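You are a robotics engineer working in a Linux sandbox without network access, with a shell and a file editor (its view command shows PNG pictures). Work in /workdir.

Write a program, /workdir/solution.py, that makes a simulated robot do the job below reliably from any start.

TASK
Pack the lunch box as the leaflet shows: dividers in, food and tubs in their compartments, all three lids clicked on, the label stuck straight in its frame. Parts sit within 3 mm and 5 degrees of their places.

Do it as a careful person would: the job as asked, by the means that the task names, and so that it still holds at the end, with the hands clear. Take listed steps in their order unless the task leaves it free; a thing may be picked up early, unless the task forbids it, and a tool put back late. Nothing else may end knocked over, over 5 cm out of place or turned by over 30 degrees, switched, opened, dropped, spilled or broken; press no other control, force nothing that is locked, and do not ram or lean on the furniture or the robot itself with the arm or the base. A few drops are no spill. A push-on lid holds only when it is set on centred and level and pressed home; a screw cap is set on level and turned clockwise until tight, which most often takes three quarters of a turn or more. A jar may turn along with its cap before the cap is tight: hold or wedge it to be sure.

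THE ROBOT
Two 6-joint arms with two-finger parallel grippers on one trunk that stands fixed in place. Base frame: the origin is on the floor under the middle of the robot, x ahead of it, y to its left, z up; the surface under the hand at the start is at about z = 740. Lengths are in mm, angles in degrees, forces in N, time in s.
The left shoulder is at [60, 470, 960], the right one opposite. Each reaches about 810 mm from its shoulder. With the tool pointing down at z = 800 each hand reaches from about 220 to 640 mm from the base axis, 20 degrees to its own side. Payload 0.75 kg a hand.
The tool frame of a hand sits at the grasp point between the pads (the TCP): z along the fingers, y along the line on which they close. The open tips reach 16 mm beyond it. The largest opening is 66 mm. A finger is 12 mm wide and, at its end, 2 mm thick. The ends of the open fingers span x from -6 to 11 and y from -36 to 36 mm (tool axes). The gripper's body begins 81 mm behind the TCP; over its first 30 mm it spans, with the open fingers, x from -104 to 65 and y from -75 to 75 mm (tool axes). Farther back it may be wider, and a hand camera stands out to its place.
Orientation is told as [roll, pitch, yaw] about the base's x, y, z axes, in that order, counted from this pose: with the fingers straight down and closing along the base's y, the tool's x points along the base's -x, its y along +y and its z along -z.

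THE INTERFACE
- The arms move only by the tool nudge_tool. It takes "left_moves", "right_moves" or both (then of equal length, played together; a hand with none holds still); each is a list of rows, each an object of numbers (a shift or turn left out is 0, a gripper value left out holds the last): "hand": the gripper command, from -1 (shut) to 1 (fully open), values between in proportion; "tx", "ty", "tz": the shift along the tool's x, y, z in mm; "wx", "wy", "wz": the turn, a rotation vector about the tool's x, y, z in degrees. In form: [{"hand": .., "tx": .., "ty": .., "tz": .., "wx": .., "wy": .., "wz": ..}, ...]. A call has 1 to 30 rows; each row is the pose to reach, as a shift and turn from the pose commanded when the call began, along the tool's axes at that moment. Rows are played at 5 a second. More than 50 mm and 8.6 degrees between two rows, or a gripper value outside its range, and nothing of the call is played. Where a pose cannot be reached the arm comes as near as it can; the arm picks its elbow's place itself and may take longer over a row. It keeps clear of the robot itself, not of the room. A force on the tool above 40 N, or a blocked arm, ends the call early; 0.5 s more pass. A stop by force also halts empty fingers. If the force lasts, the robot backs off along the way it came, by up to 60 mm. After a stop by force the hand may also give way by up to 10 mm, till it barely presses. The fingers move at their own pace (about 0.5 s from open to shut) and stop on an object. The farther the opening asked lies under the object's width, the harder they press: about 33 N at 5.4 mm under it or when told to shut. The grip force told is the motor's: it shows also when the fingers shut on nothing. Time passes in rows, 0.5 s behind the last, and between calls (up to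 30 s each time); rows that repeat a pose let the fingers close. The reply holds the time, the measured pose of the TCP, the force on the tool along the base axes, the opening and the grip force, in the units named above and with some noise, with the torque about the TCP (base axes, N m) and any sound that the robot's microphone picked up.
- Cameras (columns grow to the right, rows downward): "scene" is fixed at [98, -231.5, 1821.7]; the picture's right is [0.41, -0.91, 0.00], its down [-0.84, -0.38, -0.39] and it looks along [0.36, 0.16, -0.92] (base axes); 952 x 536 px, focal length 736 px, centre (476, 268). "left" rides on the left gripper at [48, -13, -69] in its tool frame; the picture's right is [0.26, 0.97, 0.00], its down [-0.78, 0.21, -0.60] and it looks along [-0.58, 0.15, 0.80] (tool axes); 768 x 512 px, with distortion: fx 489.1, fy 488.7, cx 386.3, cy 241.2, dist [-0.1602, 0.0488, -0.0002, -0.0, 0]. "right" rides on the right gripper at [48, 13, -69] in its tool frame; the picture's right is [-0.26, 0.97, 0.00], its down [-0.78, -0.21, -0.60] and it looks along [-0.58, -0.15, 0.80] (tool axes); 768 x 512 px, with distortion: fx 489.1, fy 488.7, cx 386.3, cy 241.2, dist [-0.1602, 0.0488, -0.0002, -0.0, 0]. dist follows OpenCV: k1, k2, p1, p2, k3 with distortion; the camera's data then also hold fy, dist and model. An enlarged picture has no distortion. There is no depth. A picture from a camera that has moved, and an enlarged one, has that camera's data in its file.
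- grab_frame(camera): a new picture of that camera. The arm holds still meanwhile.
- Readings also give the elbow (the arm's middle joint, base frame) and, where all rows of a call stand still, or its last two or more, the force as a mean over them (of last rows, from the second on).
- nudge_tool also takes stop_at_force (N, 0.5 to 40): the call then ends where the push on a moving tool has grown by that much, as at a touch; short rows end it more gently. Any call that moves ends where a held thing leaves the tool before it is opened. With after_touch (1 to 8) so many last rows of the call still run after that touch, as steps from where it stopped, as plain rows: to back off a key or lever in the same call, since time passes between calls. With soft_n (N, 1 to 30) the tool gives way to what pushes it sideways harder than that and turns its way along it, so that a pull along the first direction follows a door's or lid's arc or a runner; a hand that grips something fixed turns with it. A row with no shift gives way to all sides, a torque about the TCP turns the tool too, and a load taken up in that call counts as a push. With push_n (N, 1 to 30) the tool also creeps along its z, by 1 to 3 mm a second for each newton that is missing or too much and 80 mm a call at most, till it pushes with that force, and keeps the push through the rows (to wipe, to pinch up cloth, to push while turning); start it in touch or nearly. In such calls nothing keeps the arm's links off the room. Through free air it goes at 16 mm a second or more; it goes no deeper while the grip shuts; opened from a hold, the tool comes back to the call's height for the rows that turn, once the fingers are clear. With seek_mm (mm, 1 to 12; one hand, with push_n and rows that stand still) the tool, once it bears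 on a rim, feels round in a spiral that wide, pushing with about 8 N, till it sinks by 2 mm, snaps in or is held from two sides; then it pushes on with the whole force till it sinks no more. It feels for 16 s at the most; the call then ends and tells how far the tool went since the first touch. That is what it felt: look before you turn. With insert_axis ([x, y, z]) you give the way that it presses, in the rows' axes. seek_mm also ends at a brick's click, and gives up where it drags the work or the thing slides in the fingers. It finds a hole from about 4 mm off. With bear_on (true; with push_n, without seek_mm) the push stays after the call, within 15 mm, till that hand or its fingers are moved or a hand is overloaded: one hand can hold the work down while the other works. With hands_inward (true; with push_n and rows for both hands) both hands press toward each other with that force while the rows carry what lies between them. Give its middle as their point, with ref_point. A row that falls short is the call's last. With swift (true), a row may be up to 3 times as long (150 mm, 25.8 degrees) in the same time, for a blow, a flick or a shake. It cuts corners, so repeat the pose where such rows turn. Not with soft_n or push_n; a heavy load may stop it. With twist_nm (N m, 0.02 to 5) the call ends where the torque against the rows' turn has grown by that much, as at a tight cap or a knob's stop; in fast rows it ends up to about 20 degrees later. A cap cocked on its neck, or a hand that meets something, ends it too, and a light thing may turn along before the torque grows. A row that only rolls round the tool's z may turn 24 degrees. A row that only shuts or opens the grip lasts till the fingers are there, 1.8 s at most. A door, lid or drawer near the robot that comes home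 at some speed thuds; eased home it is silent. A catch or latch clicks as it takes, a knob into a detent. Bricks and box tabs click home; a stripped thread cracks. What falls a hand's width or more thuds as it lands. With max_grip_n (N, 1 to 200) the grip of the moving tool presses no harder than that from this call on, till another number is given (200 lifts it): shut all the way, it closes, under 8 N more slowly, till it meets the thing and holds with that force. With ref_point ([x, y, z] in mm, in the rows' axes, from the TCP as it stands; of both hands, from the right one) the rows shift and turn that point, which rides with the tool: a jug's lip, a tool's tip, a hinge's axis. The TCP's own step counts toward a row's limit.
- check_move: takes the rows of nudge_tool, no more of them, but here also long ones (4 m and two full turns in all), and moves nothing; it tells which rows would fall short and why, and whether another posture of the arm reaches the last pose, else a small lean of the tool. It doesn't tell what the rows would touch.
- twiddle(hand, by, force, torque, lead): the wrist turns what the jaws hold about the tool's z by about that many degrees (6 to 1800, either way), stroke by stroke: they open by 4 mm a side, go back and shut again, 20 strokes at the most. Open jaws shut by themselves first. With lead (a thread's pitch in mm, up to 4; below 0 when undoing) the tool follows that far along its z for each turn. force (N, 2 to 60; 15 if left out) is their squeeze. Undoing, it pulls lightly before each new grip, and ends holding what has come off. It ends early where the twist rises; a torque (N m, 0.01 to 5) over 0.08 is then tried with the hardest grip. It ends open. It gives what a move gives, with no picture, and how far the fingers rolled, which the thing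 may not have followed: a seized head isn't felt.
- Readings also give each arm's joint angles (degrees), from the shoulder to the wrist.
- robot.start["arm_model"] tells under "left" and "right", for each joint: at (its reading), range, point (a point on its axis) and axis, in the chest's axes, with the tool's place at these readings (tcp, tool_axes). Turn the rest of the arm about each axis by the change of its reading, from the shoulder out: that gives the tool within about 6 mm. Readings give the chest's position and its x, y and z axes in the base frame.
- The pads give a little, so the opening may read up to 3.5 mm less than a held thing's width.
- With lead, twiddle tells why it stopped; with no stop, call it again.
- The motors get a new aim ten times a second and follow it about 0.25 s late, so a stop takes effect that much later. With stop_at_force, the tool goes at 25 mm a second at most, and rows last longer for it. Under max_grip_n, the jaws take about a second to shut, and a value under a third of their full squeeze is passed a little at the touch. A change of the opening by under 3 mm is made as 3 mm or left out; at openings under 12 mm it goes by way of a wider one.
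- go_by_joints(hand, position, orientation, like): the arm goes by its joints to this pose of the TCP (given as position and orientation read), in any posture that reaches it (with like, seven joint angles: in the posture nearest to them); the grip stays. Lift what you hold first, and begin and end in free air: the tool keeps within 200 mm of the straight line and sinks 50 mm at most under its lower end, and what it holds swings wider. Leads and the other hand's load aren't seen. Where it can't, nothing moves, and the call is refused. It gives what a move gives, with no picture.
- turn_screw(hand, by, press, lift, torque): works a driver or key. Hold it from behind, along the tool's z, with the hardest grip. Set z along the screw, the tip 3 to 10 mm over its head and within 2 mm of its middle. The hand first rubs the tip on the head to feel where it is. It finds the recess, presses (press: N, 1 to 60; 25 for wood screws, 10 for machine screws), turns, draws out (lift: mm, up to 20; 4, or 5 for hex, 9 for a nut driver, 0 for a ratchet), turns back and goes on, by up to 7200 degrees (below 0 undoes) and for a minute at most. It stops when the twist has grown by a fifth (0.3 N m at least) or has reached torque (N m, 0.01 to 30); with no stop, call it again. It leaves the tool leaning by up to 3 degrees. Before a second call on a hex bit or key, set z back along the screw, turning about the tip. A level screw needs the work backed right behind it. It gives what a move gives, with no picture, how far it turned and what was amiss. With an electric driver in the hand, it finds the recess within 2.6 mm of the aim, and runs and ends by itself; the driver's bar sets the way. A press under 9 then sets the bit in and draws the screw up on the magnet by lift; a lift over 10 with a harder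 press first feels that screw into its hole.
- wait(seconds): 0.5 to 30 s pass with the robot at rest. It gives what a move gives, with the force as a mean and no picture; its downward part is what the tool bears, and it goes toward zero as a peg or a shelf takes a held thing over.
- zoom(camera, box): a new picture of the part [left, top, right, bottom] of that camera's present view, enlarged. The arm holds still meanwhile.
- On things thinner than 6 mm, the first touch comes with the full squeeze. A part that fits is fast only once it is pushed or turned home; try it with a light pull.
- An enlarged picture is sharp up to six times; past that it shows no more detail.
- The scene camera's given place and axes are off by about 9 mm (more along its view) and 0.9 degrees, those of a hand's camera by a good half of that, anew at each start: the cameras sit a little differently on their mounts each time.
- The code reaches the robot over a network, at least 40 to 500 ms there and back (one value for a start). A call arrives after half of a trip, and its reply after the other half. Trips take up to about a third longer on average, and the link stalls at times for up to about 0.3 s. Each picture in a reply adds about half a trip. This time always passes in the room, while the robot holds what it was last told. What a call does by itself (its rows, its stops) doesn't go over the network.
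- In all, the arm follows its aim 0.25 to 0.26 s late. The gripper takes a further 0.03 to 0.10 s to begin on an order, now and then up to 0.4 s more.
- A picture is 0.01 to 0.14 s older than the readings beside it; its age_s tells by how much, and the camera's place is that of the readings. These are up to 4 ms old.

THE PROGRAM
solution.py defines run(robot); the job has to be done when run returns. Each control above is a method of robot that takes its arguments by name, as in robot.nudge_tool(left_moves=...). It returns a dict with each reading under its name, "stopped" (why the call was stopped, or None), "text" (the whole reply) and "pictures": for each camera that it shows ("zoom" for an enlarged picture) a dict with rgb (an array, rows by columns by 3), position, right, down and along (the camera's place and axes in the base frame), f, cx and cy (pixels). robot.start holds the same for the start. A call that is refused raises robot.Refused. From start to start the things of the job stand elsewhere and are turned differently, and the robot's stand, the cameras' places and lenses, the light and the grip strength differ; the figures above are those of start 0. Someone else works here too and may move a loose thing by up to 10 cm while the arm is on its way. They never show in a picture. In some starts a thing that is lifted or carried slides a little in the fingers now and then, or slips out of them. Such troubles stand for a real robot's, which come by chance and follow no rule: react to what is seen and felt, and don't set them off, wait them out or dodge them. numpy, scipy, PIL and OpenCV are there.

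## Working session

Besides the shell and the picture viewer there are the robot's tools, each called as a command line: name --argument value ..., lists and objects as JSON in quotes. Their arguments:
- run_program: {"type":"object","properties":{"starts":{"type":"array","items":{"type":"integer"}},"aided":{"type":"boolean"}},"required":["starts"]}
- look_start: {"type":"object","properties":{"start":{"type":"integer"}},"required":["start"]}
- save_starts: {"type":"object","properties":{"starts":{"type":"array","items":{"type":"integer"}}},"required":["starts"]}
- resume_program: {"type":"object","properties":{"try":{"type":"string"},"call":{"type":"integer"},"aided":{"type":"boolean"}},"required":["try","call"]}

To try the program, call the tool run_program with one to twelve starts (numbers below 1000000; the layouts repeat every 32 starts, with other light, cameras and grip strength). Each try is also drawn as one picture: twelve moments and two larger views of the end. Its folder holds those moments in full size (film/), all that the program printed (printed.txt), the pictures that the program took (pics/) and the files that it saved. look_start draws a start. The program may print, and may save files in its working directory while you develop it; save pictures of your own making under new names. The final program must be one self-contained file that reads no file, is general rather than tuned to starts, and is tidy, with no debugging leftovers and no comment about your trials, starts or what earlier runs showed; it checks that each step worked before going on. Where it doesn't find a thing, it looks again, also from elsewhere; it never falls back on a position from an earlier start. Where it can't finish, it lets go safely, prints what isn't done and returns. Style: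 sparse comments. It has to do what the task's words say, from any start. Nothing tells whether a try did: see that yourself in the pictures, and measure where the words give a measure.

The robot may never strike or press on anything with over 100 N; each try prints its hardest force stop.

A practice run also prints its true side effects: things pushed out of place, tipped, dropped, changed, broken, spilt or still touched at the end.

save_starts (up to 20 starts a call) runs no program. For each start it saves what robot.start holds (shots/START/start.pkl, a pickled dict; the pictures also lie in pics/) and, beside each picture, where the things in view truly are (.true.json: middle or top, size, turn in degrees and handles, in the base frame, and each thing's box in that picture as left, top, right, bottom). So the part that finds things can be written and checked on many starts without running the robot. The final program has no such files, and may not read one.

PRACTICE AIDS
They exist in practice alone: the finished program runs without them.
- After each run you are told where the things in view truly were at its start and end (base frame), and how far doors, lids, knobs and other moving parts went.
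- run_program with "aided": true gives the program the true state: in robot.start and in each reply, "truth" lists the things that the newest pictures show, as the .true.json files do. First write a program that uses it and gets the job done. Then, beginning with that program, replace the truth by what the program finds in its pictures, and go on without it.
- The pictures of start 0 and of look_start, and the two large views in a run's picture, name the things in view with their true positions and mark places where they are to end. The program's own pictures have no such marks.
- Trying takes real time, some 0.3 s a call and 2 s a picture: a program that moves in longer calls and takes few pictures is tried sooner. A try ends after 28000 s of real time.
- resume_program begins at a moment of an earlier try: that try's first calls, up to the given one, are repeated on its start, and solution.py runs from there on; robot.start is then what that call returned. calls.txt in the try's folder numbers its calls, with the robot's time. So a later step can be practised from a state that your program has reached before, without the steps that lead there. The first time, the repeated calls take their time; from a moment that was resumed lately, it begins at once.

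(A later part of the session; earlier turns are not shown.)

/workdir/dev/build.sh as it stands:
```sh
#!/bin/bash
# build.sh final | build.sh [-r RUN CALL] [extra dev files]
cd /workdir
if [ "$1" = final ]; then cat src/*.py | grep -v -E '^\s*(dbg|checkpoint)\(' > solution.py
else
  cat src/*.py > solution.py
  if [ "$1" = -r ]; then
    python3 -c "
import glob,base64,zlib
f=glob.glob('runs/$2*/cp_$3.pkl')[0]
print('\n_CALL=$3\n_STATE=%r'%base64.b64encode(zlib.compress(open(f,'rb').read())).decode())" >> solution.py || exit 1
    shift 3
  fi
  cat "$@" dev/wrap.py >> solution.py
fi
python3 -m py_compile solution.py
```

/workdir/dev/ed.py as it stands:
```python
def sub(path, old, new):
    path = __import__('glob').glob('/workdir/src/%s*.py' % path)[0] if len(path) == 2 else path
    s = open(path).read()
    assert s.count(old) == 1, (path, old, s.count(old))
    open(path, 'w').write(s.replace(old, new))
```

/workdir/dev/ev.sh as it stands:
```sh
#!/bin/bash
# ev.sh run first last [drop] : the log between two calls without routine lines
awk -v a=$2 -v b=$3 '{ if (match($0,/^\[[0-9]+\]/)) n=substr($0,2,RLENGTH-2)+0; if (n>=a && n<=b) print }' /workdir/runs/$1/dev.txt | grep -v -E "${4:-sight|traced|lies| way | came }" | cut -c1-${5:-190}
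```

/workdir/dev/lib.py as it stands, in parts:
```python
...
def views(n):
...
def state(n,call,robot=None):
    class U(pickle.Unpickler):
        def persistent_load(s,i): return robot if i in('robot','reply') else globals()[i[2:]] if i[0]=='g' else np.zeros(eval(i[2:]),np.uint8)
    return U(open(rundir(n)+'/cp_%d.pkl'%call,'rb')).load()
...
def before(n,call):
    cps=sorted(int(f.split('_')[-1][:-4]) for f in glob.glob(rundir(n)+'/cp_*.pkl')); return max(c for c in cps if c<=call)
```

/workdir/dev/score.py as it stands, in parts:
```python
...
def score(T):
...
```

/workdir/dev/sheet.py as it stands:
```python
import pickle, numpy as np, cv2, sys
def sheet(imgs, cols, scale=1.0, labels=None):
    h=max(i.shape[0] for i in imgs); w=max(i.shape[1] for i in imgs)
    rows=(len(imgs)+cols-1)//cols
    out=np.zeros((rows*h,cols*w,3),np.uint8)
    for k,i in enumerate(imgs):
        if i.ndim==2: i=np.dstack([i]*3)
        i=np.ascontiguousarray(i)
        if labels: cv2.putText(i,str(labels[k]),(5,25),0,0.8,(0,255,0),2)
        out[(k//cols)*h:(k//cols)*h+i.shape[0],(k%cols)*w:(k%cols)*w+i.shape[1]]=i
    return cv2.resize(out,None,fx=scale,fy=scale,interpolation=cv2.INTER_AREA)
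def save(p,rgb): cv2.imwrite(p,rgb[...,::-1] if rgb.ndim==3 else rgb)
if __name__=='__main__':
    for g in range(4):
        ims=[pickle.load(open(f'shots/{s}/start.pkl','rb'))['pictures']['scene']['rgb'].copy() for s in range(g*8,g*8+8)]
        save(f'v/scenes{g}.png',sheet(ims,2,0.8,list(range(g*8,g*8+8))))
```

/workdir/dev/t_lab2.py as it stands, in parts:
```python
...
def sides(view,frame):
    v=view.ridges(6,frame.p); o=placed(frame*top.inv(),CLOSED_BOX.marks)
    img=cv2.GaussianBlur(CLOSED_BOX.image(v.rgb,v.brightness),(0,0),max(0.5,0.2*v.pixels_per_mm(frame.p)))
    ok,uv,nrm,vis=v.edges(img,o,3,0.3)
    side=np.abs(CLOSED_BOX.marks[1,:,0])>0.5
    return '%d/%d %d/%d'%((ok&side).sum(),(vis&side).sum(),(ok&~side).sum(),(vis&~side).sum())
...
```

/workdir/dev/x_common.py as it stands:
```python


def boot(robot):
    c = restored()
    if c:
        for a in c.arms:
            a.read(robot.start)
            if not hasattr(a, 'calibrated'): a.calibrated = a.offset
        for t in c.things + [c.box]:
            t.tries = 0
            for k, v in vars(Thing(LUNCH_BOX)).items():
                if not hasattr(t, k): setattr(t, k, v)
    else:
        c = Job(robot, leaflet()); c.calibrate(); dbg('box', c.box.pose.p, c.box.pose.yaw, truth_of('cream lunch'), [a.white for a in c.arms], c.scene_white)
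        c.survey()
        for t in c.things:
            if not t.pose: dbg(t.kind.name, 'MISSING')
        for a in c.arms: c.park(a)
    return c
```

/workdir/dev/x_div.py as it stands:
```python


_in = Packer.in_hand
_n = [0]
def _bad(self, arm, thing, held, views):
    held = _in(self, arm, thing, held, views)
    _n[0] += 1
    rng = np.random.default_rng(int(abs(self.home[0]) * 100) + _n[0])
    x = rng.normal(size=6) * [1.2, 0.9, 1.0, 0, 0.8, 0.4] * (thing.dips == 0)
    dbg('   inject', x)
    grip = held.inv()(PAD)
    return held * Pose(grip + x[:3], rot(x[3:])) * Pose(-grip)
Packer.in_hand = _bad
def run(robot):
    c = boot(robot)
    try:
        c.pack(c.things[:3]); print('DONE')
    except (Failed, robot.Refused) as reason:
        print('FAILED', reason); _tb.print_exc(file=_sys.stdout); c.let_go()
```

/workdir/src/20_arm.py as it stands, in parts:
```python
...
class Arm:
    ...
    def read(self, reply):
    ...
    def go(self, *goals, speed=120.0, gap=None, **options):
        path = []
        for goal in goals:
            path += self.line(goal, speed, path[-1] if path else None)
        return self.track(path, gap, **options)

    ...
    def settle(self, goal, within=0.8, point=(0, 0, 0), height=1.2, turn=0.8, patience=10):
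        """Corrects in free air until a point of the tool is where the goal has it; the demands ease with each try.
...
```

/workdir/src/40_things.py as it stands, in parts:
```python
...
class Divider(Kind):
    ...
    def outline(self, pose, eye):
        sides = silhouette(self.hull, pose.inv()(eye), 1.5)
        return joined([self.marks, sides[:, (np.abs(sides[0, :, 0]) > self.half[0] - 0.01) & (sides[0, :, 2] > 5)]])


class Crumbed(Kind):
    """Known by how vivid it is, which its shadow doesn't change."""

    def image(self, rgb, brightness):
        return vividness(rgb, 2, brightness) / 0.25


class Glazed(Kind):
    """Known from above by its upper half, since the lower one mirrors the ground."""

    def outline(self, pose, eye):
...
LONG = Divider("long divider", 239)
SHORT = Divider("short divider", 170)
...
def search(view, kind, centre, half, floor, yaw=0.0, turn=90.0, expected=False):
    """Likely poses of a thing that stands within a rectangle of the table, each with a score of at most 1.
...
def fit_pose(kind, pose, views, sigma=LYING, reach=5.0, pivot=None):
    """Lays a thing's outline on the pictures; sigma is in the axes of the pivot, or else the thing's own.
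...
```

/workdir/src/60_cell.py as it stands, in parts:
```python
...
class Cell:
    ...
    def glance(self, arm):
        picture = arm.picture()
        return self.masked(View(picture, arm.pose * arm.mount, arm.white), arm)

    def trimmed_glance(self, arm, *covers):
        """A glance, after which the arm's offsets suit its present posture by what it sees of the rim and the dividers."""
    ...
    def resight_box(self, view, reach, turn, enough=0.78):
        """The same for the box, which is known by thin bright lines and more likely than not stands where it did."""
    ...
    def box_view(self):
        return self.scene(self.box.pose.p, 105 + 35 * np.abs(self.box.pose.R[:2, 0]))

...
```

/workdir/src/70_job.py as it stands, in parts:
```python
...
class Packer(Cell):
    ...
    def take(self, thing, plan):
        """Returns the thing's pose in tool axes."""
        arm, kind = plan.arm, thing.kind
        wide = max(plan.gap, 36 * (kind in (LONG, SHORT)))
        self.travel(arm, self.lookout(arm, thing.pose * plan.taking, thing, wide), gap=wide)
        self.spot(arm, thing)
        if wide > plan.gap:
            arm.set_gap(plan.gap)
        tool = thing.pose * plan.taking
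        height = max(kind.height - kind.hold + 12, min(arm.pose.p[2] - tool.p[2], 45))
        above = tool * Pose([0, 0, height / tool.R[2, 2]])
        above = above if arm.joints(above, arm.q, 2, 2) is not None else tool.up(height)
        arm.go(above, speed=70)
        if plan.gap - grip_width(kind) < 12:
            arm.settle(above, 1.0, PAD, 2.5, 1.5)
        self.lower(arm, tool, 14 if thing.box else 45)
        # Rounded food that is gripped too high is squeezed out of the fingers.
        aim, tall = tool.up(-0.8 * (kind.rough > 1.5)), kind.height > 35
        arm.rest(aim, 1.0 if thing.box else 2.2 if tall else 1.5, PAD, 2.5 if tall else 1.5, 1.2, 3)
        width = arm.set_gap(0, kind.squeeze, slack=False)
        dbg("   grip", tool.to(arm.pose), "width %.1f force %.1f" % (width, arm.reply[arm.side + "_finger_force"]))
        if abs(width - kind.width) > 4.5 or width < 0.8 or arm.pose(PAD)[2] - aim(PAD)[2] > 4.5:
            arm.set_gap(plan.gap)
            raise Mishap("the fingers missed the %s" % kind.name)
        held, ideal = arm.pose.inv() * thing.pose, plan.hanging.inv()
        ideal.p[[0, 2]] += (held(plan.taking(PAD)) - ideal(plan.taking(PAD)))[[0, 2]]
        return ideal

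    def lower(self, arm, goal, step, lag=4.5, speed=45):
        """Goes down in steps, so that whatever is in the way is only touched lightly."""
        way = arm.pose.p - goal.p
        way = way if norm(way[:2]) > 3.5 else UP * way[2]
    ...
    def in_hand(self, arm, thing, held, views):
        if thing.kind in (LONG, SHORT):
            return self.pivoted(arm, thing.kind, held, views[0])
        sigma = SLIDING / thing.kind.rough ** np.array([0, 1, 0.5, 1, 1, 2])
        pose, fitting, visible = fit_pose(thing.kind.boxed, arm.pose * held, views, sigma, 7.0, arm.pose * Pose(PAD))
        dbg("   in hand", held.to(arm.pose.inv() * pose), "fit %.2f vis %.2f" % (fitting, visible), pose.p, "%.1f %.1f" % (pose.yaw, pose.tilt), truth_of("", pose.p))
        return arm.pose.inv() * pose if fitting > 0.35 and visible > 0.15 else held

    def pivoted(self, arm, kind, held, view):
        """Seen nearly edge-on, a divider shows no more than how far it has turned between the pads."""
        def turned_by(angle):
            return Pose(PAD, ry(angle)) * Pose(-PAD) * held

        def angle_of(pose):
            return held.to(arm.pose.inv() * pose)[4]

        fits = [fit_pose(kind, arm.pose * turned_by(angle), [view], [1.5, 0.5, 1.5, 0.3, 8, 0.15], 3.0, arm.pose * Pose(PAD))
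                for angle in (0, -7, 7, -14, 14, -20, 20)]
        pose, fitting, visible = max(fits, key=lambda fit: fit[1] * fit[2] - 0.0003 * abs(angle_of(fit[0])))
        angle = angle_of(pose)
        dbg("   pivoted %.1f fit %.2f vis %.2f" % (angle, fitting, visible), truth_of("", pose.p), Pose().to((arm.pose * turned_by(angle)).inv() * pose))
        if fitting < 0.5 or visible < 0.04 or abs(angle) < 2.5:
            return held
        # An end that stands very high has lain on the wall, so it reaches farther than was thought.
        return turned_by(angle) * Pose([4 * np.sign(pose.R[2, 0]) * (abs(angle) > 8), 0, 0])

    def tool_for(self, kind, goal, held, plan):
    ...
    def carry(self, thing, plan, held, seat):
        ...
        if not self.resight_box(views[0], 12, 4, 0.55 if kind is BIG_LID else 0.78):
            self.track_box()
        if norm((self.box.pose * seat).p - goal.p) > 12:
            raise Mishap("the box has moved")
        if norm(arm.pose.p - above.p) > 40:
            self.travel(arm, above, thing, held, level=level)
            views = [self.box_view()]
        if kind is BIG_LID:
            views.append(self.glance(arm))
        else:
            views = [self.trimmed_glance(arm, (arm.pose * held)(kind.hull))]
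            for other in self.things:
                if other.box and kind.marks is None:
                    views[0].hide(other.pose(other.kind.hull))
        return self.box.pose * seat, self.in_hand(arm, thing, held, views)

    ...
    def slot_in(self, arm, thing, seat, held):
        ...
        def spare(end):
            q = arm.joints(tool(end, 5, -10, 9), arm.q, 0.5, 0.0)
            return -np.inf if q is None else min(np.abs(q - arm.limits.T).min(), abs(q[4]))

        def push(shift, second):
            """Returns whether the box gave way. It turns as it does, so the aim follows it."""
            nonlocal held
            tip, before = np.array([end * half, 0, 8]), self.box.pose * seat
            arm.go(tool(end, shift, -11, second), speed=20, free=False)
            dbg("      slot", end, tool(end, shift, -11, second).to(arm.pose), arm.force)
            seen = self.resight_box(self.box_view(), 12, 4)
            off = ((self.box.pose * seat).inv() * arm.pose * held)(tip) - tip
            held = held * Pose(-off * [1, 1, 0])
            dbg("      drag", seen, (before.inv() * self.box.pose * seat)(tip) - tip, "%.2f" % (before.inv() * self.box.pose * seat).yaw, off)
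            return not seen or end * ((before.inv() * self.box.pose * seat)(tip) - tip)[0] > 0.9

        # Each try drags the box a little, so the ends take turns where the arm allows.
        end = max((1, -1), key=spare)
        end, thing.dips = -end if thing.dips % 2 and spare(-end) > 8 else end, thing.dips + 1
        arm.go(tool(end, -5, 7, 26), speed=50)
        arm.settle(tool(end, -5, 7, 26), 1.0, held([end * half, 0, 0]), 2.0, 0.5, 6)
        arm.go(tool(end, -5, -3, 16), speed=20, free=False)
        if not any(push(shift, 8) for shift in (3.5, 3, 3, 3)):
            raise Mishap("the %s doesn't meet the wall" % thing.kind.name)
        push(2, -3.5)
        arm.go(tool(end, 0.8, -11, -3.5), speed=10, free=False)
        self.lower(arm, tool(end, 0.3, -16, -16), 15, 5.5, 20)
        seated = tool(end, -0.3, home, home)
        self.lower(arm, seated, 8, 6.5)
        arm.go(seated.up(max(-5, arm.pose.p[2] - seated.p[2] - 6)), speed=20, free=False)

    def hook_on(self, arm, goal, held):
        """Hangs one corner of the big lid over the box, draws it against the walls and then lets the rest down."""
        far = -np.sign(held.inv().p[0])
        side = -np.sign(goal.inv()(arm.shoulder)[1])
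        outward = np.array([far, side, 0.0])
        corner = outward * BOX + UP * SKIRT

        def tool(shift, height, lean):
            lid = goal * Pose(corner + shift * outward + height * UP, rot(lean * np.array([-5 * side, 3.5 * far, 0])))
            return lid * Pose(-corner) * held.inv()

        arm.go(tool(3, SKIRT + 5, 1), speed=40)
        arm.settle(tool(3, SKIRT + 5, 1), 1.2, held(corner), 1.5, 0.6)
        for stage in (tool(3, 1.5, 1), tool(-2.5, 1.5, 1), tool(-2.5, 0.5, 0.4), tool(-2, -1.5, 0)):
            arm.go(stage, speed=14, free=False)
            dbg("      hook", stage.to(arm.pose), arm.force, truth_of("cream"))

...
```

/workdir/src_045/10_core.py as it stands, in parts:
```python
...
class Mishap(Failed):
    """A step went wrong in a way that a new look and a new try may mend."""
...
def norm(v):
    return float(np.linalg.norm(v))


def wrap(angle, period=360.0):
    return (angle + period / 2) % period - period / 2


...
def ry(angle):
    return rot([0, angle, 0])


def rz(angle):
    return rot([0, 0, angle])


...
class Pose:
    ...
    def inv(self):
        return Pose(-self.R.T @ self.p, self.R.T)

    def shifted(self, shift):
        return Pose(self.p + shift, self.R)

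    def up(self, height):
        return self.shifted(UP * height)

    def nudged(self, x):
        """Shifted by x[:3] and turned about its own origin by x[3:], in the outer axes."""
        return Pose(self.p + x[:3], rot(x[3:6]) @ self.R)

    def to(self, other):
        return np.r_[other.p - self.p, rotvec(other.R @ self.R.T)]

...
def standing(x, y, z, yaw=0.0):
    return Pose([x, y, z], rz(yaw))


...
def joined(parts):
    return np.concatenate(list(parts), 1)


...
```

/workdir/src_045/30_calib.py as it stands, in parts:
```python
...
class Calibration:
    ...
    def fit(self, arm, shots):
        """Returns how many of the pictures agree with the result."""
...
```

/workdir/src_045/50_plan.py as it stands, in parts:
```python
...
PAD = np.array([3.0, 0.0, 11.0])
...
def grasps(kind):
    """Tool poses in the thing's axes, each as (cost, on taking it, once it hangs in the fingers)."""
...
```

View /workdir/v/a.png

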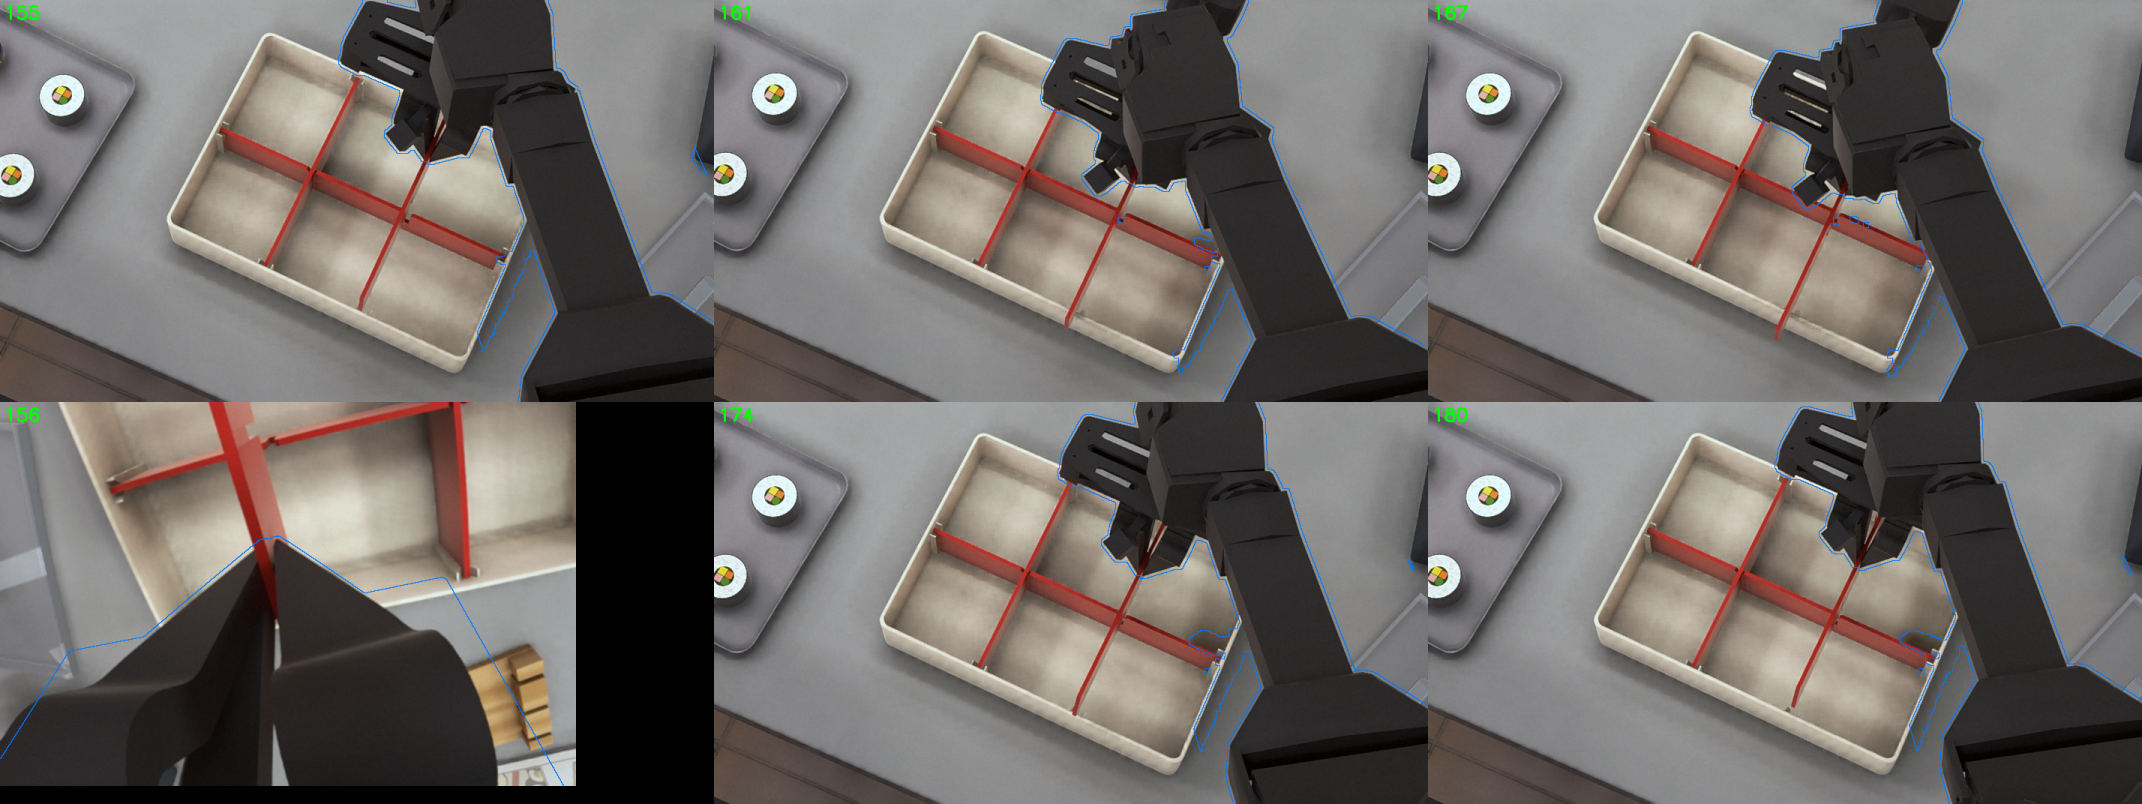

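```bash
cd /workdir && for r in 049_start0 048_start0 045_start0; do echo == $r; grep -E "divider.*(boxed|fit)|grip|pivoted|mishap" runs/$r/dev.txt | grep -v lies | head -24 | cut -c1-150; done
```

```text
== 049_start0
[59]       traced long divider [ 672.22 -153.1   746.  ] -76.9 fit 0.97 vis 1.00 like 0.88 [([673.0, -144.0, 766.0], -76.0, 0)]
[59]       traced short divider [ 638.25 -160.97  746.  ] -77.0 fit 1.00 vis 1.00 like 0.84 [([639.0, -153.0, 766.0], -76.0, 0)]
[59]       traced short divider [ 604.09 -168.73  746.  ] -77.0 fit 1.00 vis 1.00 like 0.73 [([605.0, -161.0, 766.0], -76.0, 0)]
[66]       traced long divider [ 672.28 -153.27  746.  ] -76.9 fit 0.96 vis 1.00 like 0.91 [([673.0, -144.0, 766.0], -76.0, 0)]
[66]       traced short divider [ 638.21 -161.    746.  ] -77.0 fit 1.00 vis 1.00 like 0.88 [([639.0, -153.0, 766.0], -76.0, 0)]
[66]       traced short divider [ 604.12 -168.92  746.  ] -77.0 fit 1.00 vis 1.00 like 0.75 [([605.0, -161.0, 766.0], -76.0, 0)]
[66] long divider right boxed cost 34.1 lean 26 [ 427.84 -153.07  744.  ] [ 23.74  65.8   36.02   6.11  51.51 -81.23] [ 35.19  33.12  98.73  10.22  40
[78]    grip [ 1.2   0.47  2.3  -0.45 -0.51  0.09] width 4.8 force 33.2
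[82]    pivoted -1.5 fit 0.96 vis 0.11 [([429.0, -148.0, 765.0], -93.0, 0)] [ 0.    0.21  0.08  0.    0.   -0.02]
[104]       traced short divider [ 657.23 -155.84  746.  ] -76.6 fit 1.00 vis 1.00 like 0.77 [([658.0, -148.0, 766.0], -76.0, 0)]
[105]       traced short divider [ 628.3  -161.71  746.  ] -76.6 fit 1.00 vis 1.00 like 0.52 [([627.0, -154.0, 766.0], -76.0, 8)]
[105] short divider right boxed cost 31.2 lean 24 [ 430.54 -116.47  744.  ] [ 28.54  63.15  40.89  -8.45  51.13 111.56] [42.76 48.18 68.51 -1.38 61.66
[116]    grip [ 0.68  1.48  0.57 -0.17 -0.23  0.3 ] width 3.9 force 33.0
[120]    pivoted -0.8 fit 0.96 vis 0.14 [([431.0, -113.0, 846.0], -4.0, 0)] [ 0.   -0.46  1.03  0.02 -0.   -0.01]
[143]       traced short divider [ 630.19 -163.13  746.  ] -79.4 fit 0.78 vis 1.00 like 0.71 [([629.0, -145.0, 766.0], -79.0, 0)]
[143] short divider right boxed cost 20.5 lean 16 [ 422.13 -197.13  744.  ] [ 25.03  62.71  40.39   6.28  60.52 103.95] [33.64 43.54 78.49  4.95 64.59
[152]    grip [ 2.58  0.7   1.13 -0.02 -0.09 -0.03] width 1.8 force 32.6
[156]    pivoted -0.5 fit 0.96 vis 0.14 [([414.0, -192.0, 847.0], -2.0, 1)] [-0.   -0.14  0.27  0.01 -0.   -0.04]
[167]    mishap the short divider doesn't meet the wall
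[170]    pivoted 4.4 fit 1.00 vis 0.14 [([412.0, -191.0, 851.0], -2.0, 6)] [ 0.01 -0.49  0.99  0.01 -0.    0.02]
[180]    mishap the short divider doesn't meet the wall
[183]    pivoted 0.1 fit 0.96 vis 0.14 [([414.0, -193.0, 847.0], -3.0, 2)] [ 0.01 -0.48  0.95  0.01 -0.    0.02]
[193]    mishap the short divider doesn't meet the wall
[196]    pivoted 3.8 fit 1.00 vis 0.13 [([413.0, -193.0, 850.0], -3.0, 5)] [ 0.01 -0.42  0.9   0.01 -0.   -0.03]
== 048_start0
[59]       traced long divider [ 672.26 -153.06  746.  ] -76.9 fit 0.97 vis 1.00 like 0.88 [([673.0, -144.0, 766.0], -76.0, 0)]
[59]       traced short divider [ 638.29 -160.94  746.  ] -77.0 fit 1.00 vis 1.00 like 0.84 [([639.0, -153.0, 766.0], -76.0, 0)]
[59]       traced short divider [ 604.13 -168.72  746.  ] -77.0 fit 1.00 vis 1.00 like 0.73 [([605.0, -161.0, 766.0], -76.0, 0)]
[66]       traced long divider [ 672.32 -153.24  746.  ] -76.9 fit 0.96 vis 1.00 like 0.91 [([673.0, -144.0, 766.0], -76.0, 0)]
[66]       traced short divider [ 638.26 -160.98  746.  ] -77.0 fit 1.00 vis 1.00 like 0.89 [([639.0, -153.0, 766.0], -76.0, 0)]
[66]       traced short divider [ 604.16 -168.91  746.  ] -77.0 fit 1.00 vis 1.00 like 0.75 [([605.0, -161.0, 766.0], -76.0, 0)]
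[66] long divider right boxed cost 34.2 lean 26 [ 427.88 -153.12  744.  ] [ 23.73  65.81  36.     6.15  51.5  -81.25] [ 35.17  33.14  98.72  10.23  40
[75]    grip [-0.25 -0.78 -0.46 -0.31  0.56  0.01] width 4.6 force 32.7
[79]    pivoted -1.0 fit 0.96 vis 0.11 [([429.0, -148.0, 765.0], -93.0, 0)] [ 0.    0.38  0.62 -0.    0.   -0.02]
[99]       traced short divider [ 641.18 -159.04  746.  ] -72.3 fit 0.12 vis 1.00 like 0.97 [([654.0, -149.0, 766.0], -76.0, 8)]
[100]       traced short divider [ 655.21 -157.09  746.  ] -76.4 fit 1.00 vis 1.00 like 0.54 [([654.0, -149.0, 766.0], -76.0, 8)]
[101]       traced short divider [ 621.05 -164.56  746.  ] -76.4 fit 1.00 vis 1.00 like 0.52 [([620.0, -157.0, 766.0], -76.0, 8)]
[101] short divider right boxed cost 29.0 lean 24 [ 429.78 -115.4   744.  ] [ 28.49  62.29  42.62  -8.4   50.21 111.42] [42.9  48.2  68.49 -1.38 61.64
[114]    grip [ 1.94  2.04  6.87 -0.13  0.1   0.15] width 3.4 force 32.7
[116]    mishap the fingers missed the short divider
[121]       traced short divider [ 665.49 -152.98  746.  ] -80.3 fit 1.00 vis 1.00 like 0.77 [([666.0, -145.0, 766.0], -80.0, 0)]
[122]       traced short divider [ 629.69 -158.89  746.  ] -80.7 fit 1.00 vis 1.00 like 0.62 [([631.0, -151.0, 766.0], -80.0, 0)]
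[122] short divider right boxed cost 31.9 lean 26 [ 429.81 -115.4   744.  ] [ 25.53  63.29  41.26   3.57  48.22 104.79] [40.18 54.23 57.27  5.71 74.22
[131]    grip [ 1.06 -0.39  0.86 -0.13 -0.3  -0.14] width 3.9 force 32.9
[135]    pivoted -0.2 fit 0.96 vis 0.14 [([433.0, -110.0, 847.0], -4.0, 1)] [-0.   -0.34  0.72  0.02 -0.   -0.04]
[153]       traced short divider [ 646.45 -149.12  746.  ] -81.9 fit 0.99 vis 1.00 like 0.51 [([645.0, -141.0, 766.0], -81.0, 8)]
[153] short divider right boxed cost 26.0 lean 21 [ 420.51 -195.1   744.  ] [ 26.35  63.71  39.14   3.84  55.5  107.97] [33.77 43.32 78.93  5.23 64.19
[162]    grip [ 0.12 -1.4   1.15  0.04  0.27 -0.41] width 1.8 force 32.6
[166]    pivoted -0.9 fit 1.00 vis 0.14 [([422.0, -191.0, 848.0], -4.0, 0)] [ 0.   -0.39  0.85  0.03 -0.   -0.02]
== 045_start0
[59]       traced long divider [ 672.12 -153.22  746.  ] -76.9 fit 0.97 vis 1.00 like 0.88 [([673.0, -144.0, 766.0], -76.0, 0)]
[59]       traced short divider [ 638.15 -161.09  746.  ] -77.0 fit 1.00 vis 1.00 like 0.84 [([639.0, -153.0, 766.0], -76.0, 0)]
[59]       traced short divider [ 603.99 -168.85  746.  ] -77.0 fit 1.00 vis 1.00 like 0.73 [([605.0, -161.0, 766.0], -76.0, 0)]
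[66]       traced long divider [ 672.18 -153.4   746.  ] -76.9 fit 0.96 vis 1.00 like 0.91 [([673.0, -144.0, 766.0], -76.0, 0)]
[66]       traced short divider [ 638.12 -161.13  746.  ] -77.0 fit 1.00 vis 1.00 like 0.89 [([639.0, -153.0, 766.0], -76.0, 0)]
[66]       traced short divider [ 604.02 -169.04  746.  ] -77.0 fit 1.00 vis 1.00 like 0.75 [([605.0, -161.0, 766.0], -76.0, 0)]
[66] long divider right boxed cost 33.9 lean 26 [ 427.74 -153.19  744.  ] [ 23.74  65.73  36.16   6.13  51.41 -81.26] [ 35.19  33.11  98.76  10.22  40
[75]    grip [ 3.46  1.25  6.97  0.42 -0.68  0.12] width 3.6 force 32.8
[76]    mishap the right hand was stopped on its way
[76]    mishap the right hand was stopped on its way
[79]       traced long divider [ 611.65 -129.69  746.  ] -77.3 fit 0.49 vis 1.00 like 0.70 [([637.0, -135.0, 770.0], -76.0, 63)]
[79]       traced long divider [ 615.61 -147.27  746.  ] -77.2 fit 0.48 vis 1.00 like 0.69 [([624.0, -155.0, 766.0], -76.0, 8)]
[80]       traced long divider [ 615.92 -148.34  746.  ] -77.3 fit 0.48 vis 1.00 like 0.69 [([624.0, -155.0, 766.0], -76.0, 8)]
[80]       traced long divider [ 611.67 -129.42  746.  ] -77.4 fit 0.47 vis 1.00 like 0.71 [([637.0, -135.0, 770.0], -76.0, 63)]
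[83]       traced long divider [ 611.65 -129.73  746.  ] -77.3 fit 0.49 vis 1.00 like 0.70 [([637.0, -135.0, 770.0], -76.0, 63)]
[83]       traced long divider [ 615.93 -148.7   746.  ] -77.2 fit 0.49 vis 1.00 like 0.72 [([624.0, -155.0, 766.0], -76.0, 8)]
[84]       traced long divider [ 615.87 -148.22  746.  ] -77.3 fit 0.48 vis 1.00 like 0.71 [([624.0, -155.0, 766.0], -76.0, 8)]
[84]       traced long divider [ 611.67 -129.47  746.  ] -77.4 fit 0.47 vis 1.00 like 0.73 [([637.0, -135.0, 770.0], -76.0, 63)]
```

```bash
cd /workdir && cat > dev/t_piv.py <<'E'
from lib import *
import re
def dbg(*a): pass
E=[]
for run in sys.argv[1:]:
  for d in sorted(glob.glob('/workdir/runs/%03d_*'%int(run))):
    n=os.path.basename(d); V=views(n); held=None
    for l in open(d+'/dev.txt'):
        m=re.search(r'\] (long|short) divider (\w+) boxed cost (\S+) lean (\d+)',l)
        if m: cur=m; held=None
        m=re.search(r'sight box \[(.*?)\] (\S+) score.*\[\(\[(.*?)\], (\S+),',l)
        if m: bp=np.array(m[1].split(),float); bt=np.array(m[3].split(','),float); dy=wrap(float(m[2])-float(m[4]),180)
        m=re.match(r'\[(\d+)\]\s+trim \[(.*)\] (\d+)',l)
        if m: trim=np.array(m[2].split(),float)
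        m=re.match(r'\[(\d+)\]\s+pivoted (\S+) fit (\S+)',l)
        if not m: continue
        c=int(m[1]); st=state(n,before(n,c)); arm=st.right if cur[2]=='right' else st.left
        v=V[c]; s=V[max(k for k in V.keys() if k<c)]; kind=LONG if cur[1]=='long' else SHORT
        tool=(v.pose*arm.mount.inv()).nudged(trim); v.pose=tool*arm.mount
        ts=[t for w in (v,s) for t in w.truth if 'divider' in t['name'] and t['centre'][2]>800]
        if not ts: print(n,c,'no truth'); continue
        t=ts[0]; tag='again'; T=np.array(t['centre'])+(bp-bt)*[1,1,0]
        if held is None:
            P=standing(*T[:2],T[2]-20,t['yaw']); tag='FIRST'
            best=min(((norm((tool*h.inv()*Pose(R=rz(a))).to(P)*[1,1,1,2,2,2]),k,h.inv()*Pose(R=rz(a))) for k,(_,_,h) in enumerate(grasps(kind)) for a in (0,180)),key=lambda e:e[:2])
            held=best[2]
        def tb(a): return Pose(PAD,ry(a))*Pose(-PAD)*held
        fits=[fit_pose(kind,tool*tb(a),[v],[1.5,0.5,1.5,0.3,8,0.15],3.0,tool*Pose(PAD)) for a in (0,-7,7,-14,14,-20,20)]
        pose,f,vis=max(fits,key=lambda e:e[1]*e[2]-0.0003*abs(held.to(tool.inv()*e[0])[4]))
        a=held.to(tool.inv()*pose)[4]; P=tool*tb(a*(abs(a)>2.5))
        xs=np.arange(-15,16,3.)
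        fits=[fit_pose(kind,P*Pose([x,0,0]),[s],[2,1.5,0.01,0.01,0.01,0.7],2.5) for x in xs]
        sc=np.array([f[1]*f[2] for f in fits]); X=np.array([(P.inv()*f[0]).p[0] for f in fits]); ff=np.array([f[1] for f in fits])
        k=(ff-0.002*np.abs(X)).argmax(); tx=P.inv()(T)[0]
        E.append((tx,X[k]))
        if abs(X[k]-tx)>1.8 or abs(tx)>3: print(n[1:],c,cur[1],tag,'piv %.1f true x %.1f est %.1f vis %.2f'%(a,tx,X[k],fits[k][2]),np.round(ff,2))
E=np.array(E); print(len(E),'nominal',np.percentile(np.abs(E[:,0]),[50,80,90,97]),'est',np.percentile(np.abs(E[:,0]-E[:,1]),[50,80,90,97,100]))
E
cd dev && time python3 t_piv.py 45 48 49 2>&1 | cut -c1-170
```

```text
45_start11 101 short FIRST piv 0.1 true x -0.5 est -3.9 vis 0.51 [0.85 0.88 0.92 0.99 0.97 0.97 0.97 0.96 0.95 0.93 0.93]
45_start13 143 short again piv 5.1 true x 1.7 est -1.1 vis 0.22 [0.67 0.69 0.91 1.   1.   1.   1.   0.92 0.62 0.59 0.61]
45_start21 142 short FIRST piv 9.1 true x -0.8 est 17.2 vis 0.41 [0.   0.   0.   0.   0.3  0.5  0.13 0.15 0.09 0.1  0.65]
49_start0 156 short FIRST piv -1.0 true x -11.2 est -10.9 vis 0.60 [0.95 1.   1.   1.   0.93 0.93 0.93 0.91 0.91 0.91 0.92]
49_start0 170 short again piv 5.7 true x -11.3 est -10.9 vis 0.59 [0.98 0.99 0.99 0.99 0.97 0.91 0.92 0.91 0.91 0.91 0.89]
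49_start0 183 short again piv 5.7 true x -11.2 est -10.9 vis 0.59 [0.9  1.   1.   1.   0.94 0.93 0.92 0.91 0.91 0.92 0.92]
49_start0 196 short again piv 8.2 true x -11.2 est -9.5 vis 0.57 [0.98 0.98 0.98 0.98 0.98 0.91 0.91 0.9  0.9  0.9  0.89]
49_start0 209 short again piv 8.1 true x -11.8 est -10.5 vis 0.59 [0.91 1.   1.   1.   0.93 0.92 0.92 0.92 0.92 0.92 0.92]
49_start0 224 short again piv 13.1 true x -11.1 est -10.5 vis 0.56 [1.   1.   1.   1.   0.99 0.9  0.9  0.9  0.9  0.89 0.89]
77 nominal [ 0.84  1.73  2.36 11.23] est [ 0.66  1.18  1.43  2.52 18.07]
real	0m25.287s
user	0m24.568s
sys	0m0.458s
```

```bash
cd /workdir && cat > /tmp/r.py <<'E'
import re,glob,numpy as np,os
for d in sorted(glob.glob('/workdir/runs/04[2-9]_*')):
    try: L=open(d+'/dev.txt').read().split('\n')
    except: continue
    first=None;out=[];last=[]
    for l in L:
        m=re.match(r'\[(\d+)\]\s+traced short divider \[(.*?)\] (\S+) fit (\S+).*\[\(\[(.*?)\], (\S+), (\d+)',l)
        if m and float(m[4])>0.7: last.append((int(m[1]),np.array(m[5].split(','),float),float(m[6])))
        m=re.search(r'\] (long|short) divider (\w+) boxed cost (\S+) lean (\d+)',l)
        if m: out.append(m[4])
    if not last: continue
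    f=[p for n,p,y in last if n==last[0][0]]; p0=min(f,key=lambda p:p[0]); p1=last[-1][1]
    if np.linalg.norm(p1-p0)>6: print(os.path.basename(d),out,p1-p0,last[-1][2]-last[0][2])
E
python3 /tmp/r.py
```

```text
042_start23 ['10'] [35.  2.  0.] 0.0
042_start26 ['21', '10', '20'] [47.  0.  0.] 0.0
042_start28 ['21', '13', '11'] [16.  2.  0.] 0.0
042_start29 ['10', '0', '0'] [-8. -1.  0.] 0.0
043_start28 ['21', '13', '11'] [22.  6.  0.] 0.0
045_start11 ['21', '16', '20'] [43.  4.  0.] 1.0
045_start13 ['0', '0', '0'] [32. -7.  0.] -1.0
045_start18 ['21', '13', '10'] [11. -2.  0.] 0.0
045_start29 ['10', '0', '0'] [-10.  -1.   0.] -1.0
045_start4 ['10', '0', '0'] [33. -6.  0.] 0.0
045_start7 ['21', '13', '20'] [12.  2.  0.] 1.0
046_start0 ['26', '13', '26'] [52. 15.  0.] -1.0
047_start13 ['0', '0', '0'] [36. -8.  0.] 0.0
048_start0 ['26', '24', '26', '21'] [40. 20.  0.] -5.0
048_start13 ['0', '0', '0'] [33. -7.  0.] 0.0
049_start0 ['26', '24', '16'] [24. 16.  0.] -3.0
049_start13 ['0', '0', '0'] [38. -7.  0.] 0.0
049_start21 ['0', '0', '0'] [-12.   0.   0.] 0.0
```

```bash
cd /workdir && cat > /tmp/e.py <<'E'
exec(open('dev/ed.py').read())
sub('40','''        return joined([self.marks, sides[:, (np.abs(sides[0, :, 0]) > self.half[0] - 0.01) & (sides[0, :, 2] > 5)]])
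''','''        return joined([self.marks, sides[:, (np.abs(sides[0, :, 0]) > self.half[0] - 0.01) & (sides[0, :, 2] > 5)]])

    def slid(self, view, pose, reach):
        """Its long edges fit anywhere along it. Returns the shift at which its ends fit too, how well, and the gain."""
        fits = [fit_pose(self, pose * Pose([x, 0, 0]), [view], [2, 1.5, 0.01, 0.01, 0.01, 0.7], 2.5)
                for x in sorted(range(-reach, reach + 1, 4), key=abs)]
        best, fitting, _ = max(fits, key=lambda fit: fit[1] - 0.002 * norm(fit[0].p - pose.p))
        return Pose([pose.inv()(best.p)[0], 0, 0]), fitting, fitting - fits[0][1]

    def traced(self, view, pose):
        pose = super().traced(view, pose)
        return pose and super().traced(view, pose * self.slid(view, pose, 24)[0])
''')
sub('70','''            return self.pivoted(arm, thing.kind, held, views[0])
''','''            held = self.pivoted(arm, thing.kind, held, views[1])
            shift, fitting, gain = thing.kind.slid(views[0], arm.pose * held, 16)
            dbg("   slid %.1f fit %.2f gain %.2f" % (shift.p[0], fitting, gain))
            return held * shift if fitting > 0.9 and gain > 0.035 and norm(shift.p) > 3 else held
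''')
sub('70','''        if fitting < 0.5 or visible < 0.04 or abs(angle) < 2.5:
            return held
        # An end that stands very high has lain on the wall, so it reaches farther than was thought.
        return turned_by(angle) * Pose([4 * np.sign(pose.R[2, 0]) * (abs(angle) > 8), 0, 0])
''','''        return turned_by(angle) if fitting > 0.5 and visible > 0.04 and abs(angle) > 2.5 else held
''')
sub('70','''            views.append(self.glance(arm))
        else:''','''            views.append(self.glance(arm))
        elif kind in (LONG, SHORT):
            views.append(self.trimmed_glance(arm, (arm.pose * held)(kind.hull)))
        else:''')
sub('70','''        ideal.p[[0, 2]] += (held(plan.taking(PAD)) - ideal(plan.taking(PAD)))[[0, 2]]
''','''        ideal.p[[0, 2]] += (held(plan.taking(PAD)) - ideal(plan.taking(PAD)))[[0, 2]]
        roll = np.degrees(np.arcsin(plan.taking.R[1, 2]))
        if kind in (LONG, SHORT) and abs(roll) > 12:
            # Leaning fingers swing a divider's foot out and the rack with it, so that is drawn back.
            arm.go(arm.pose.shifted(thing.pose.R[:, 1] * (np.sign(roll) * 9 - roll)), speed=30, free=False)
''')
sub('70','''for shift in (3.5, 3, 3, 3)):''','''for shift in (3.5, 3, 3, 3, 3)):''')
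E
python3 /tmp/e.py && dev/build.sh dev/x_common.py dev/x_div.py; dev/ev.sh 049_start21 112 150 "traced|lies| way |came" 150;  dev/ev.sh 049_start22 78 100 "traced|lies| way |came" 150
```

```text
[113]    grip [-1.42  0.5  -2.15 -0.03  0.28  0.02] width 1.7 force 33.5
[116]       sight box [ 366.26 -243.12  740.  ] 5.2 score 1 fit 0.92 vis 0.68 [([365.0, -243.0, 765.0], -175.0, 0)]
[117]    trim [ 0.01 -0.11  0.01 -0.02 -0.    0.01] 101 105
[117]    pivoted -0.3 fit 0.78 vis 0.10 [([325.0, -248.0, 846.0], -85.0, 1)] [ 0.    0.17  0.29 -0.01  0.   -0.  ]
[117]    inject [ 0.63 -1.2   1.12  0.   -1.4  -0.57]
[123]       slot -1 [ 2.17 -0.63  1.46 -0.15 -0.29  0.05] [-4.  -6.1  1.3]
[124]       sight box [ 366.07 -240.09  740.  ] 4.5 score 1 fit 0.93 vis 0.68 [([365.0, -240.0, 765.0], -175.0, 0)]
[124]       drag True [-3.51  1.11  0.  ] -0.69 [ 0.59  1.11 36.09]
[125]       slot -1 [ 0.97  0.63  0.41 -0.14 -0.31  0.22] [ 3.5  4.6 -2.3]
[126]       sight box [ 366.58 -237.73  740.  ] 3.9 score 1 fit 0.96 vis 0.70 [([365.0, -238.0, 765.0], -176.0, 0)]
[126]       drag True [-2.76  1.63  0.  ] -0.64 [ 0.05 -0.84 35.09]
[128]       lower [ 1.52  2.    6.7  -0.17 -0.22  0.29] [-2.1 -0.2 15.2]
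[130]       sight box [ 367.46 -237.45  740.  ] 3.8 score 1 fit 0.95 vis 0.70 [([366.0, -237.0, 765.0], -176.0, 0)]
[131]    trim [-0.13  0.12 -0.09  0.03  0.04 -0.07] 105 111
[131]    pivoted 8.6 fit 0.65 vis 0.10 [([328.0, -238.0, 844.0], -86.0, 4)] [ 0.07  0.87  1.09 -0.09 -0.    0.02]
[131]    inject [ 0.  0.  0. -0.  0. -0.]
[135]       slot 1 [-1.05  1.8   0.72  0.18 -0.36 -0.08] [0.6 0.5 3.4]
[136]       sight box [ 367.42 -237.46  740.  ] 3.7 score 1 fit 0.96 vis 0.67 [([366.0, -237.0, 765.0], -176.0, 0)]
[136]       drag True [-0.   -0.05  0.  ] -0.01 [ 1.89 -0.74 35.49]
[137]       slot 1 [-1.17  2.76  0.74  0.18 -0.27  0.26] [2.4 3.4 0.1]
[138]       sight box [ 367.43 -237.47  740.  ] 3.7 score 1 fit 0.96 vis 0.67 [([366.0, -237.0, 765.0], -176.0, 0)]
[138]       drag True [0.02 0.01 0.  ] 0.00 [ 0.41 -0.54 35.52]
[139]       slot 1 [-1.08  0.67  0.41  0.06  0.    0.24] [0.  0.8 1.1]
[140]       sight box [ 367.45 -237.68  740.  ] 3.8 score 1 fit 0.92 vis 0.71 [([366.0, -238.0, 765.0], -176.0, 0)]
[140]       drag True [0.23 0.06 0.  ] 0.04 [ 2.35 -0.84 35.29]
[141]       slot 1 [-0.24  1.36  0.77  0.08 -0.29 -0.09] [ 4.8  5.  -2.6]
[142]       sight box [ 367.38 -238.48  740.  ] 4.0 score 1 fit 0.89 vis 0.73 [([366.0, -238.0, 765.0], -176.0, 0)]
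[142]       drag True [0.92 0.14 0.  ] 0.18 [ 1.03 -0.21 35.66]
[143]       slot 1 [-1.13 -0.56  1.37  0.1   0.1   0.28] [-4.1 -3.   1. ]
[144]       sight box [ 366.92 -240.73  740.  ] 4.3 score 1 fit 0.94 vis 0.67 [([366.0, -241.0, 765.0], -176.0, 0)]
[144]       drag True [ 2.43 -0.14  0.  ] 0.32 [ 0.25 -0.78 36.24]
[146]       lower [ 0.97  0.55  0.22  0.39 -0.28 -0.21] [-2.6 -3.   2. ]
[147]       lower [ 0.52  0.37  3.92  0.07 -0.31 -0.12] [-0.7 -2.1  9.7]
[148]       lower [ 2.54  1.67  4.24  0.26 -0.61 -0.41] [-1.2  0.6 14.5]
[149]       lower [ 2.1   1.74  1.9   0.5  -0.22  0.02] [1.3 2.3 7.3]
[150]       lower [0.25 0.72 0.42 0.13 0.12 0.16] [ 0.  -2.4 18.7]
[78]    grip [-0.06  0.4   1.28 -0.05  0.19 -0.16] width 2.1 force 33.0
[80]       sight box [382.97 -84.67 740.  ] -92.2 score 1 fit 0.97 vis 0.71 [([383.0, -81.0, 765.0], -92.0, 0)]
[81]    trim [-0.04  0.08  0.11  0.01  0.    0.01] 57 57
[81]    pivoted -0.4 fit 0.91 vis 0.10 [([383.0, -83.0, 845.0], -91.0, 1)] [ 0.    0.22  0.35  0.    0.   -0.02]
[81]    inject [ 0.12 -0.56 -1.98  0.    0.26 -0.22]
[85]       slot -1 [ 2.31  0.    1.88  0.12 -0.56 -0.49] [-3.9 -5.7  2.2]
[86]       sight box [383.33 -80.75 740.  ] -92.2 score 1 fit 0.98 vis 0.80 [([383.0, -77.0, 765.0], -92.0, 0)]
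[86]       drag True [-3.93  0.3  -0.  ] -0.05 [-0.04  3.81 37.25]
[87]       slot -1 [ 0.65 -0.05  1.77  0.04 -0.23 -0.06] [-2.9 -1.5  3.5]
[88]       sight box [383.51 -78.42 740.  ] -92.3 score 1 fit 0.98 vis 0.82 [([384.0, -75.0, 765.0], -92.0, 0)]
[88]       drag True [-2.34  0.14 -0.  ] -0.02 [ 0.12  0.84 36.9 ]
[90]       lower [ 1.43  1.59  3.25  0.17 -0.78  0.05] [-0.9  0.4  4.7]
[91]       lower [ 1.34  1.45  2.34  0.51 -0.51  0.16] [-1.  -0.2  3.2]
[92]       lower [ 1.94  1.66  7.44  0.61 -0.6   0.12] [-1.6 -1.3 13. ]
[94]       sight box [382.39 -72.45 740.  ] -92.4 score 1 fit 0.73 vis 0.68 [([376.0, -74.0, 818.0], -92.0, 1)]
[95]       sight box [382.33 -72.49 740.  ] -92.4 score 1 fit 0.73 vis 0.68 [([376.0, -74.0, 818.0], -92.0, 1)]
[96]       sight box [374.91 -77.68 740.  ] -92.3 score 1 fit 0.98 vis 0.69 [([375.0, -74.0, 765.0], -92.0, 0)]
[97]       sight box [375.03 -77.98 740.  ] -92.2 score 1 fit 0.98 vis 0.73 [([375.0, -74.0, 765.0], -92.0, 0)]
[98]    trim [ 0.02  0.05  0.18  0.   -0.02  0.03] 57 57
[98]    pivoted -4.6 fit 0.87 vis 0.10 [([382.0, -74.0, 846.0], -92.0, 4)] [ 0.02  0.85  1.88 -0.03 -0.   -0.01]
[98]    inject [ 0. -0. -0. -0. -0. -0.]
```

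```bash
cd /workdir && cat > /tmp/e.py <<'E'
exec(open('dev/ed.py').read())
s=open('src/70_job.py').read()
a=s.index('        def push(shift, second):'); b=s.index('    def hook_on(')
s=s[:a]+'''        def centre(which, first, second):
            arm.settle(tool(end, 0.3, first, second), 1.4, held([which * half, 0, 0]), 2.5, 0.7, 1)
            dbg("      centre", end, tool(end, 0.3, first, second).to(arm.pose), arm.force)

        def push(shift, first, second):
            """Returns whether the box gave way. It turns as it does, so the aim follows it."""
            nonlocal held
            tip, before = np.array([end * half, 0, 8]), self.box.pose * seat
            arm.go(tool(end, shift, first, second), speed=20, free=False)
            dbg("      slot", end, tool(end, shift, first, second).to(arm.pose), arm.force)
            seen = self.resight_box(self.box_view(), 12, 4)
            held = held * Pose([tip[0] - ((self.box.pose * seat).inv() * arm.pose * held)(tip)[0], 0, 0])
            dbg("      drag", seen, (before.inv() * self.box.pose * seat)(tip) - tip, "%.2f" % (before.inv() * self.box.pose * seat).yaw)
            return not seen or end * ((before.inv() * self.box.pose * seat)(tip) - tip)[0] > 0.9

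        # Each try drags the box a little, so the ends take turns where the arm allows.
        end = max((1, -1), key=spare)
        end, thing.dips = -end if thing.dips % 2 and spare(-end) > 8 else end, thing.dips + 1
        arm.go(tool(end, -5, 7, 26), speed=50)
        arm.settle(tool(end, -5, 7, 26), 1.2, held([end * half, 0, 0]), 2.0, 0.5, 6)
        arm.go(tool(end, -5, -3, 16), speed=20, free=False)
        if not any(push(shift, -8, 10) for shift in (3.5, 3, 3, 3, 3)):
            raise Mishap("the %s doesn't meet the wall" % thing.kind.name)
        centre(end, -8, 10)
        push(2, -12, -3.5)
        arm.go(tool(end, 0.8, -12, -3.5), tool(end, 0.5, -12, -8.5), speed=15, free=False)
        centre(-end, -12, -8.5)
        seated = tool(end, 0, home, home)
        try:
            self.lower(arm, tool(end, 0.3, -16, -16), 15, 5.5, 20)
            self.lower(arm, seated, 8, 6)
        except Mishap:
            # Caught at one end, it turns and wedges, and would lift the box unless it is set level first.
            held = self.pivoted(arm, thing.kind, held, self.glance(arm))
            arm.go(tool(end, 0, -6, -6), speed=15, free=False)
            raise
        arm.go(seated.up(max(-5, arm.pose.p[2] - seated.p[2] - 6)), speed=20, free=False)

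'''+s[b:]
open('src/70_job.py','w').write(s)
E
python3 /tmp/e.py && sed -i 's/\[1.2, 0.9, 1.0, 0, 0.8, 0.4\]/[1.5, 1.2, 1.0, 0, 0.8, 0.5]/' dev/x_div.py && dev/build.sh dev/x_common.py dev/x_div.py
```

```text
(no output)
```

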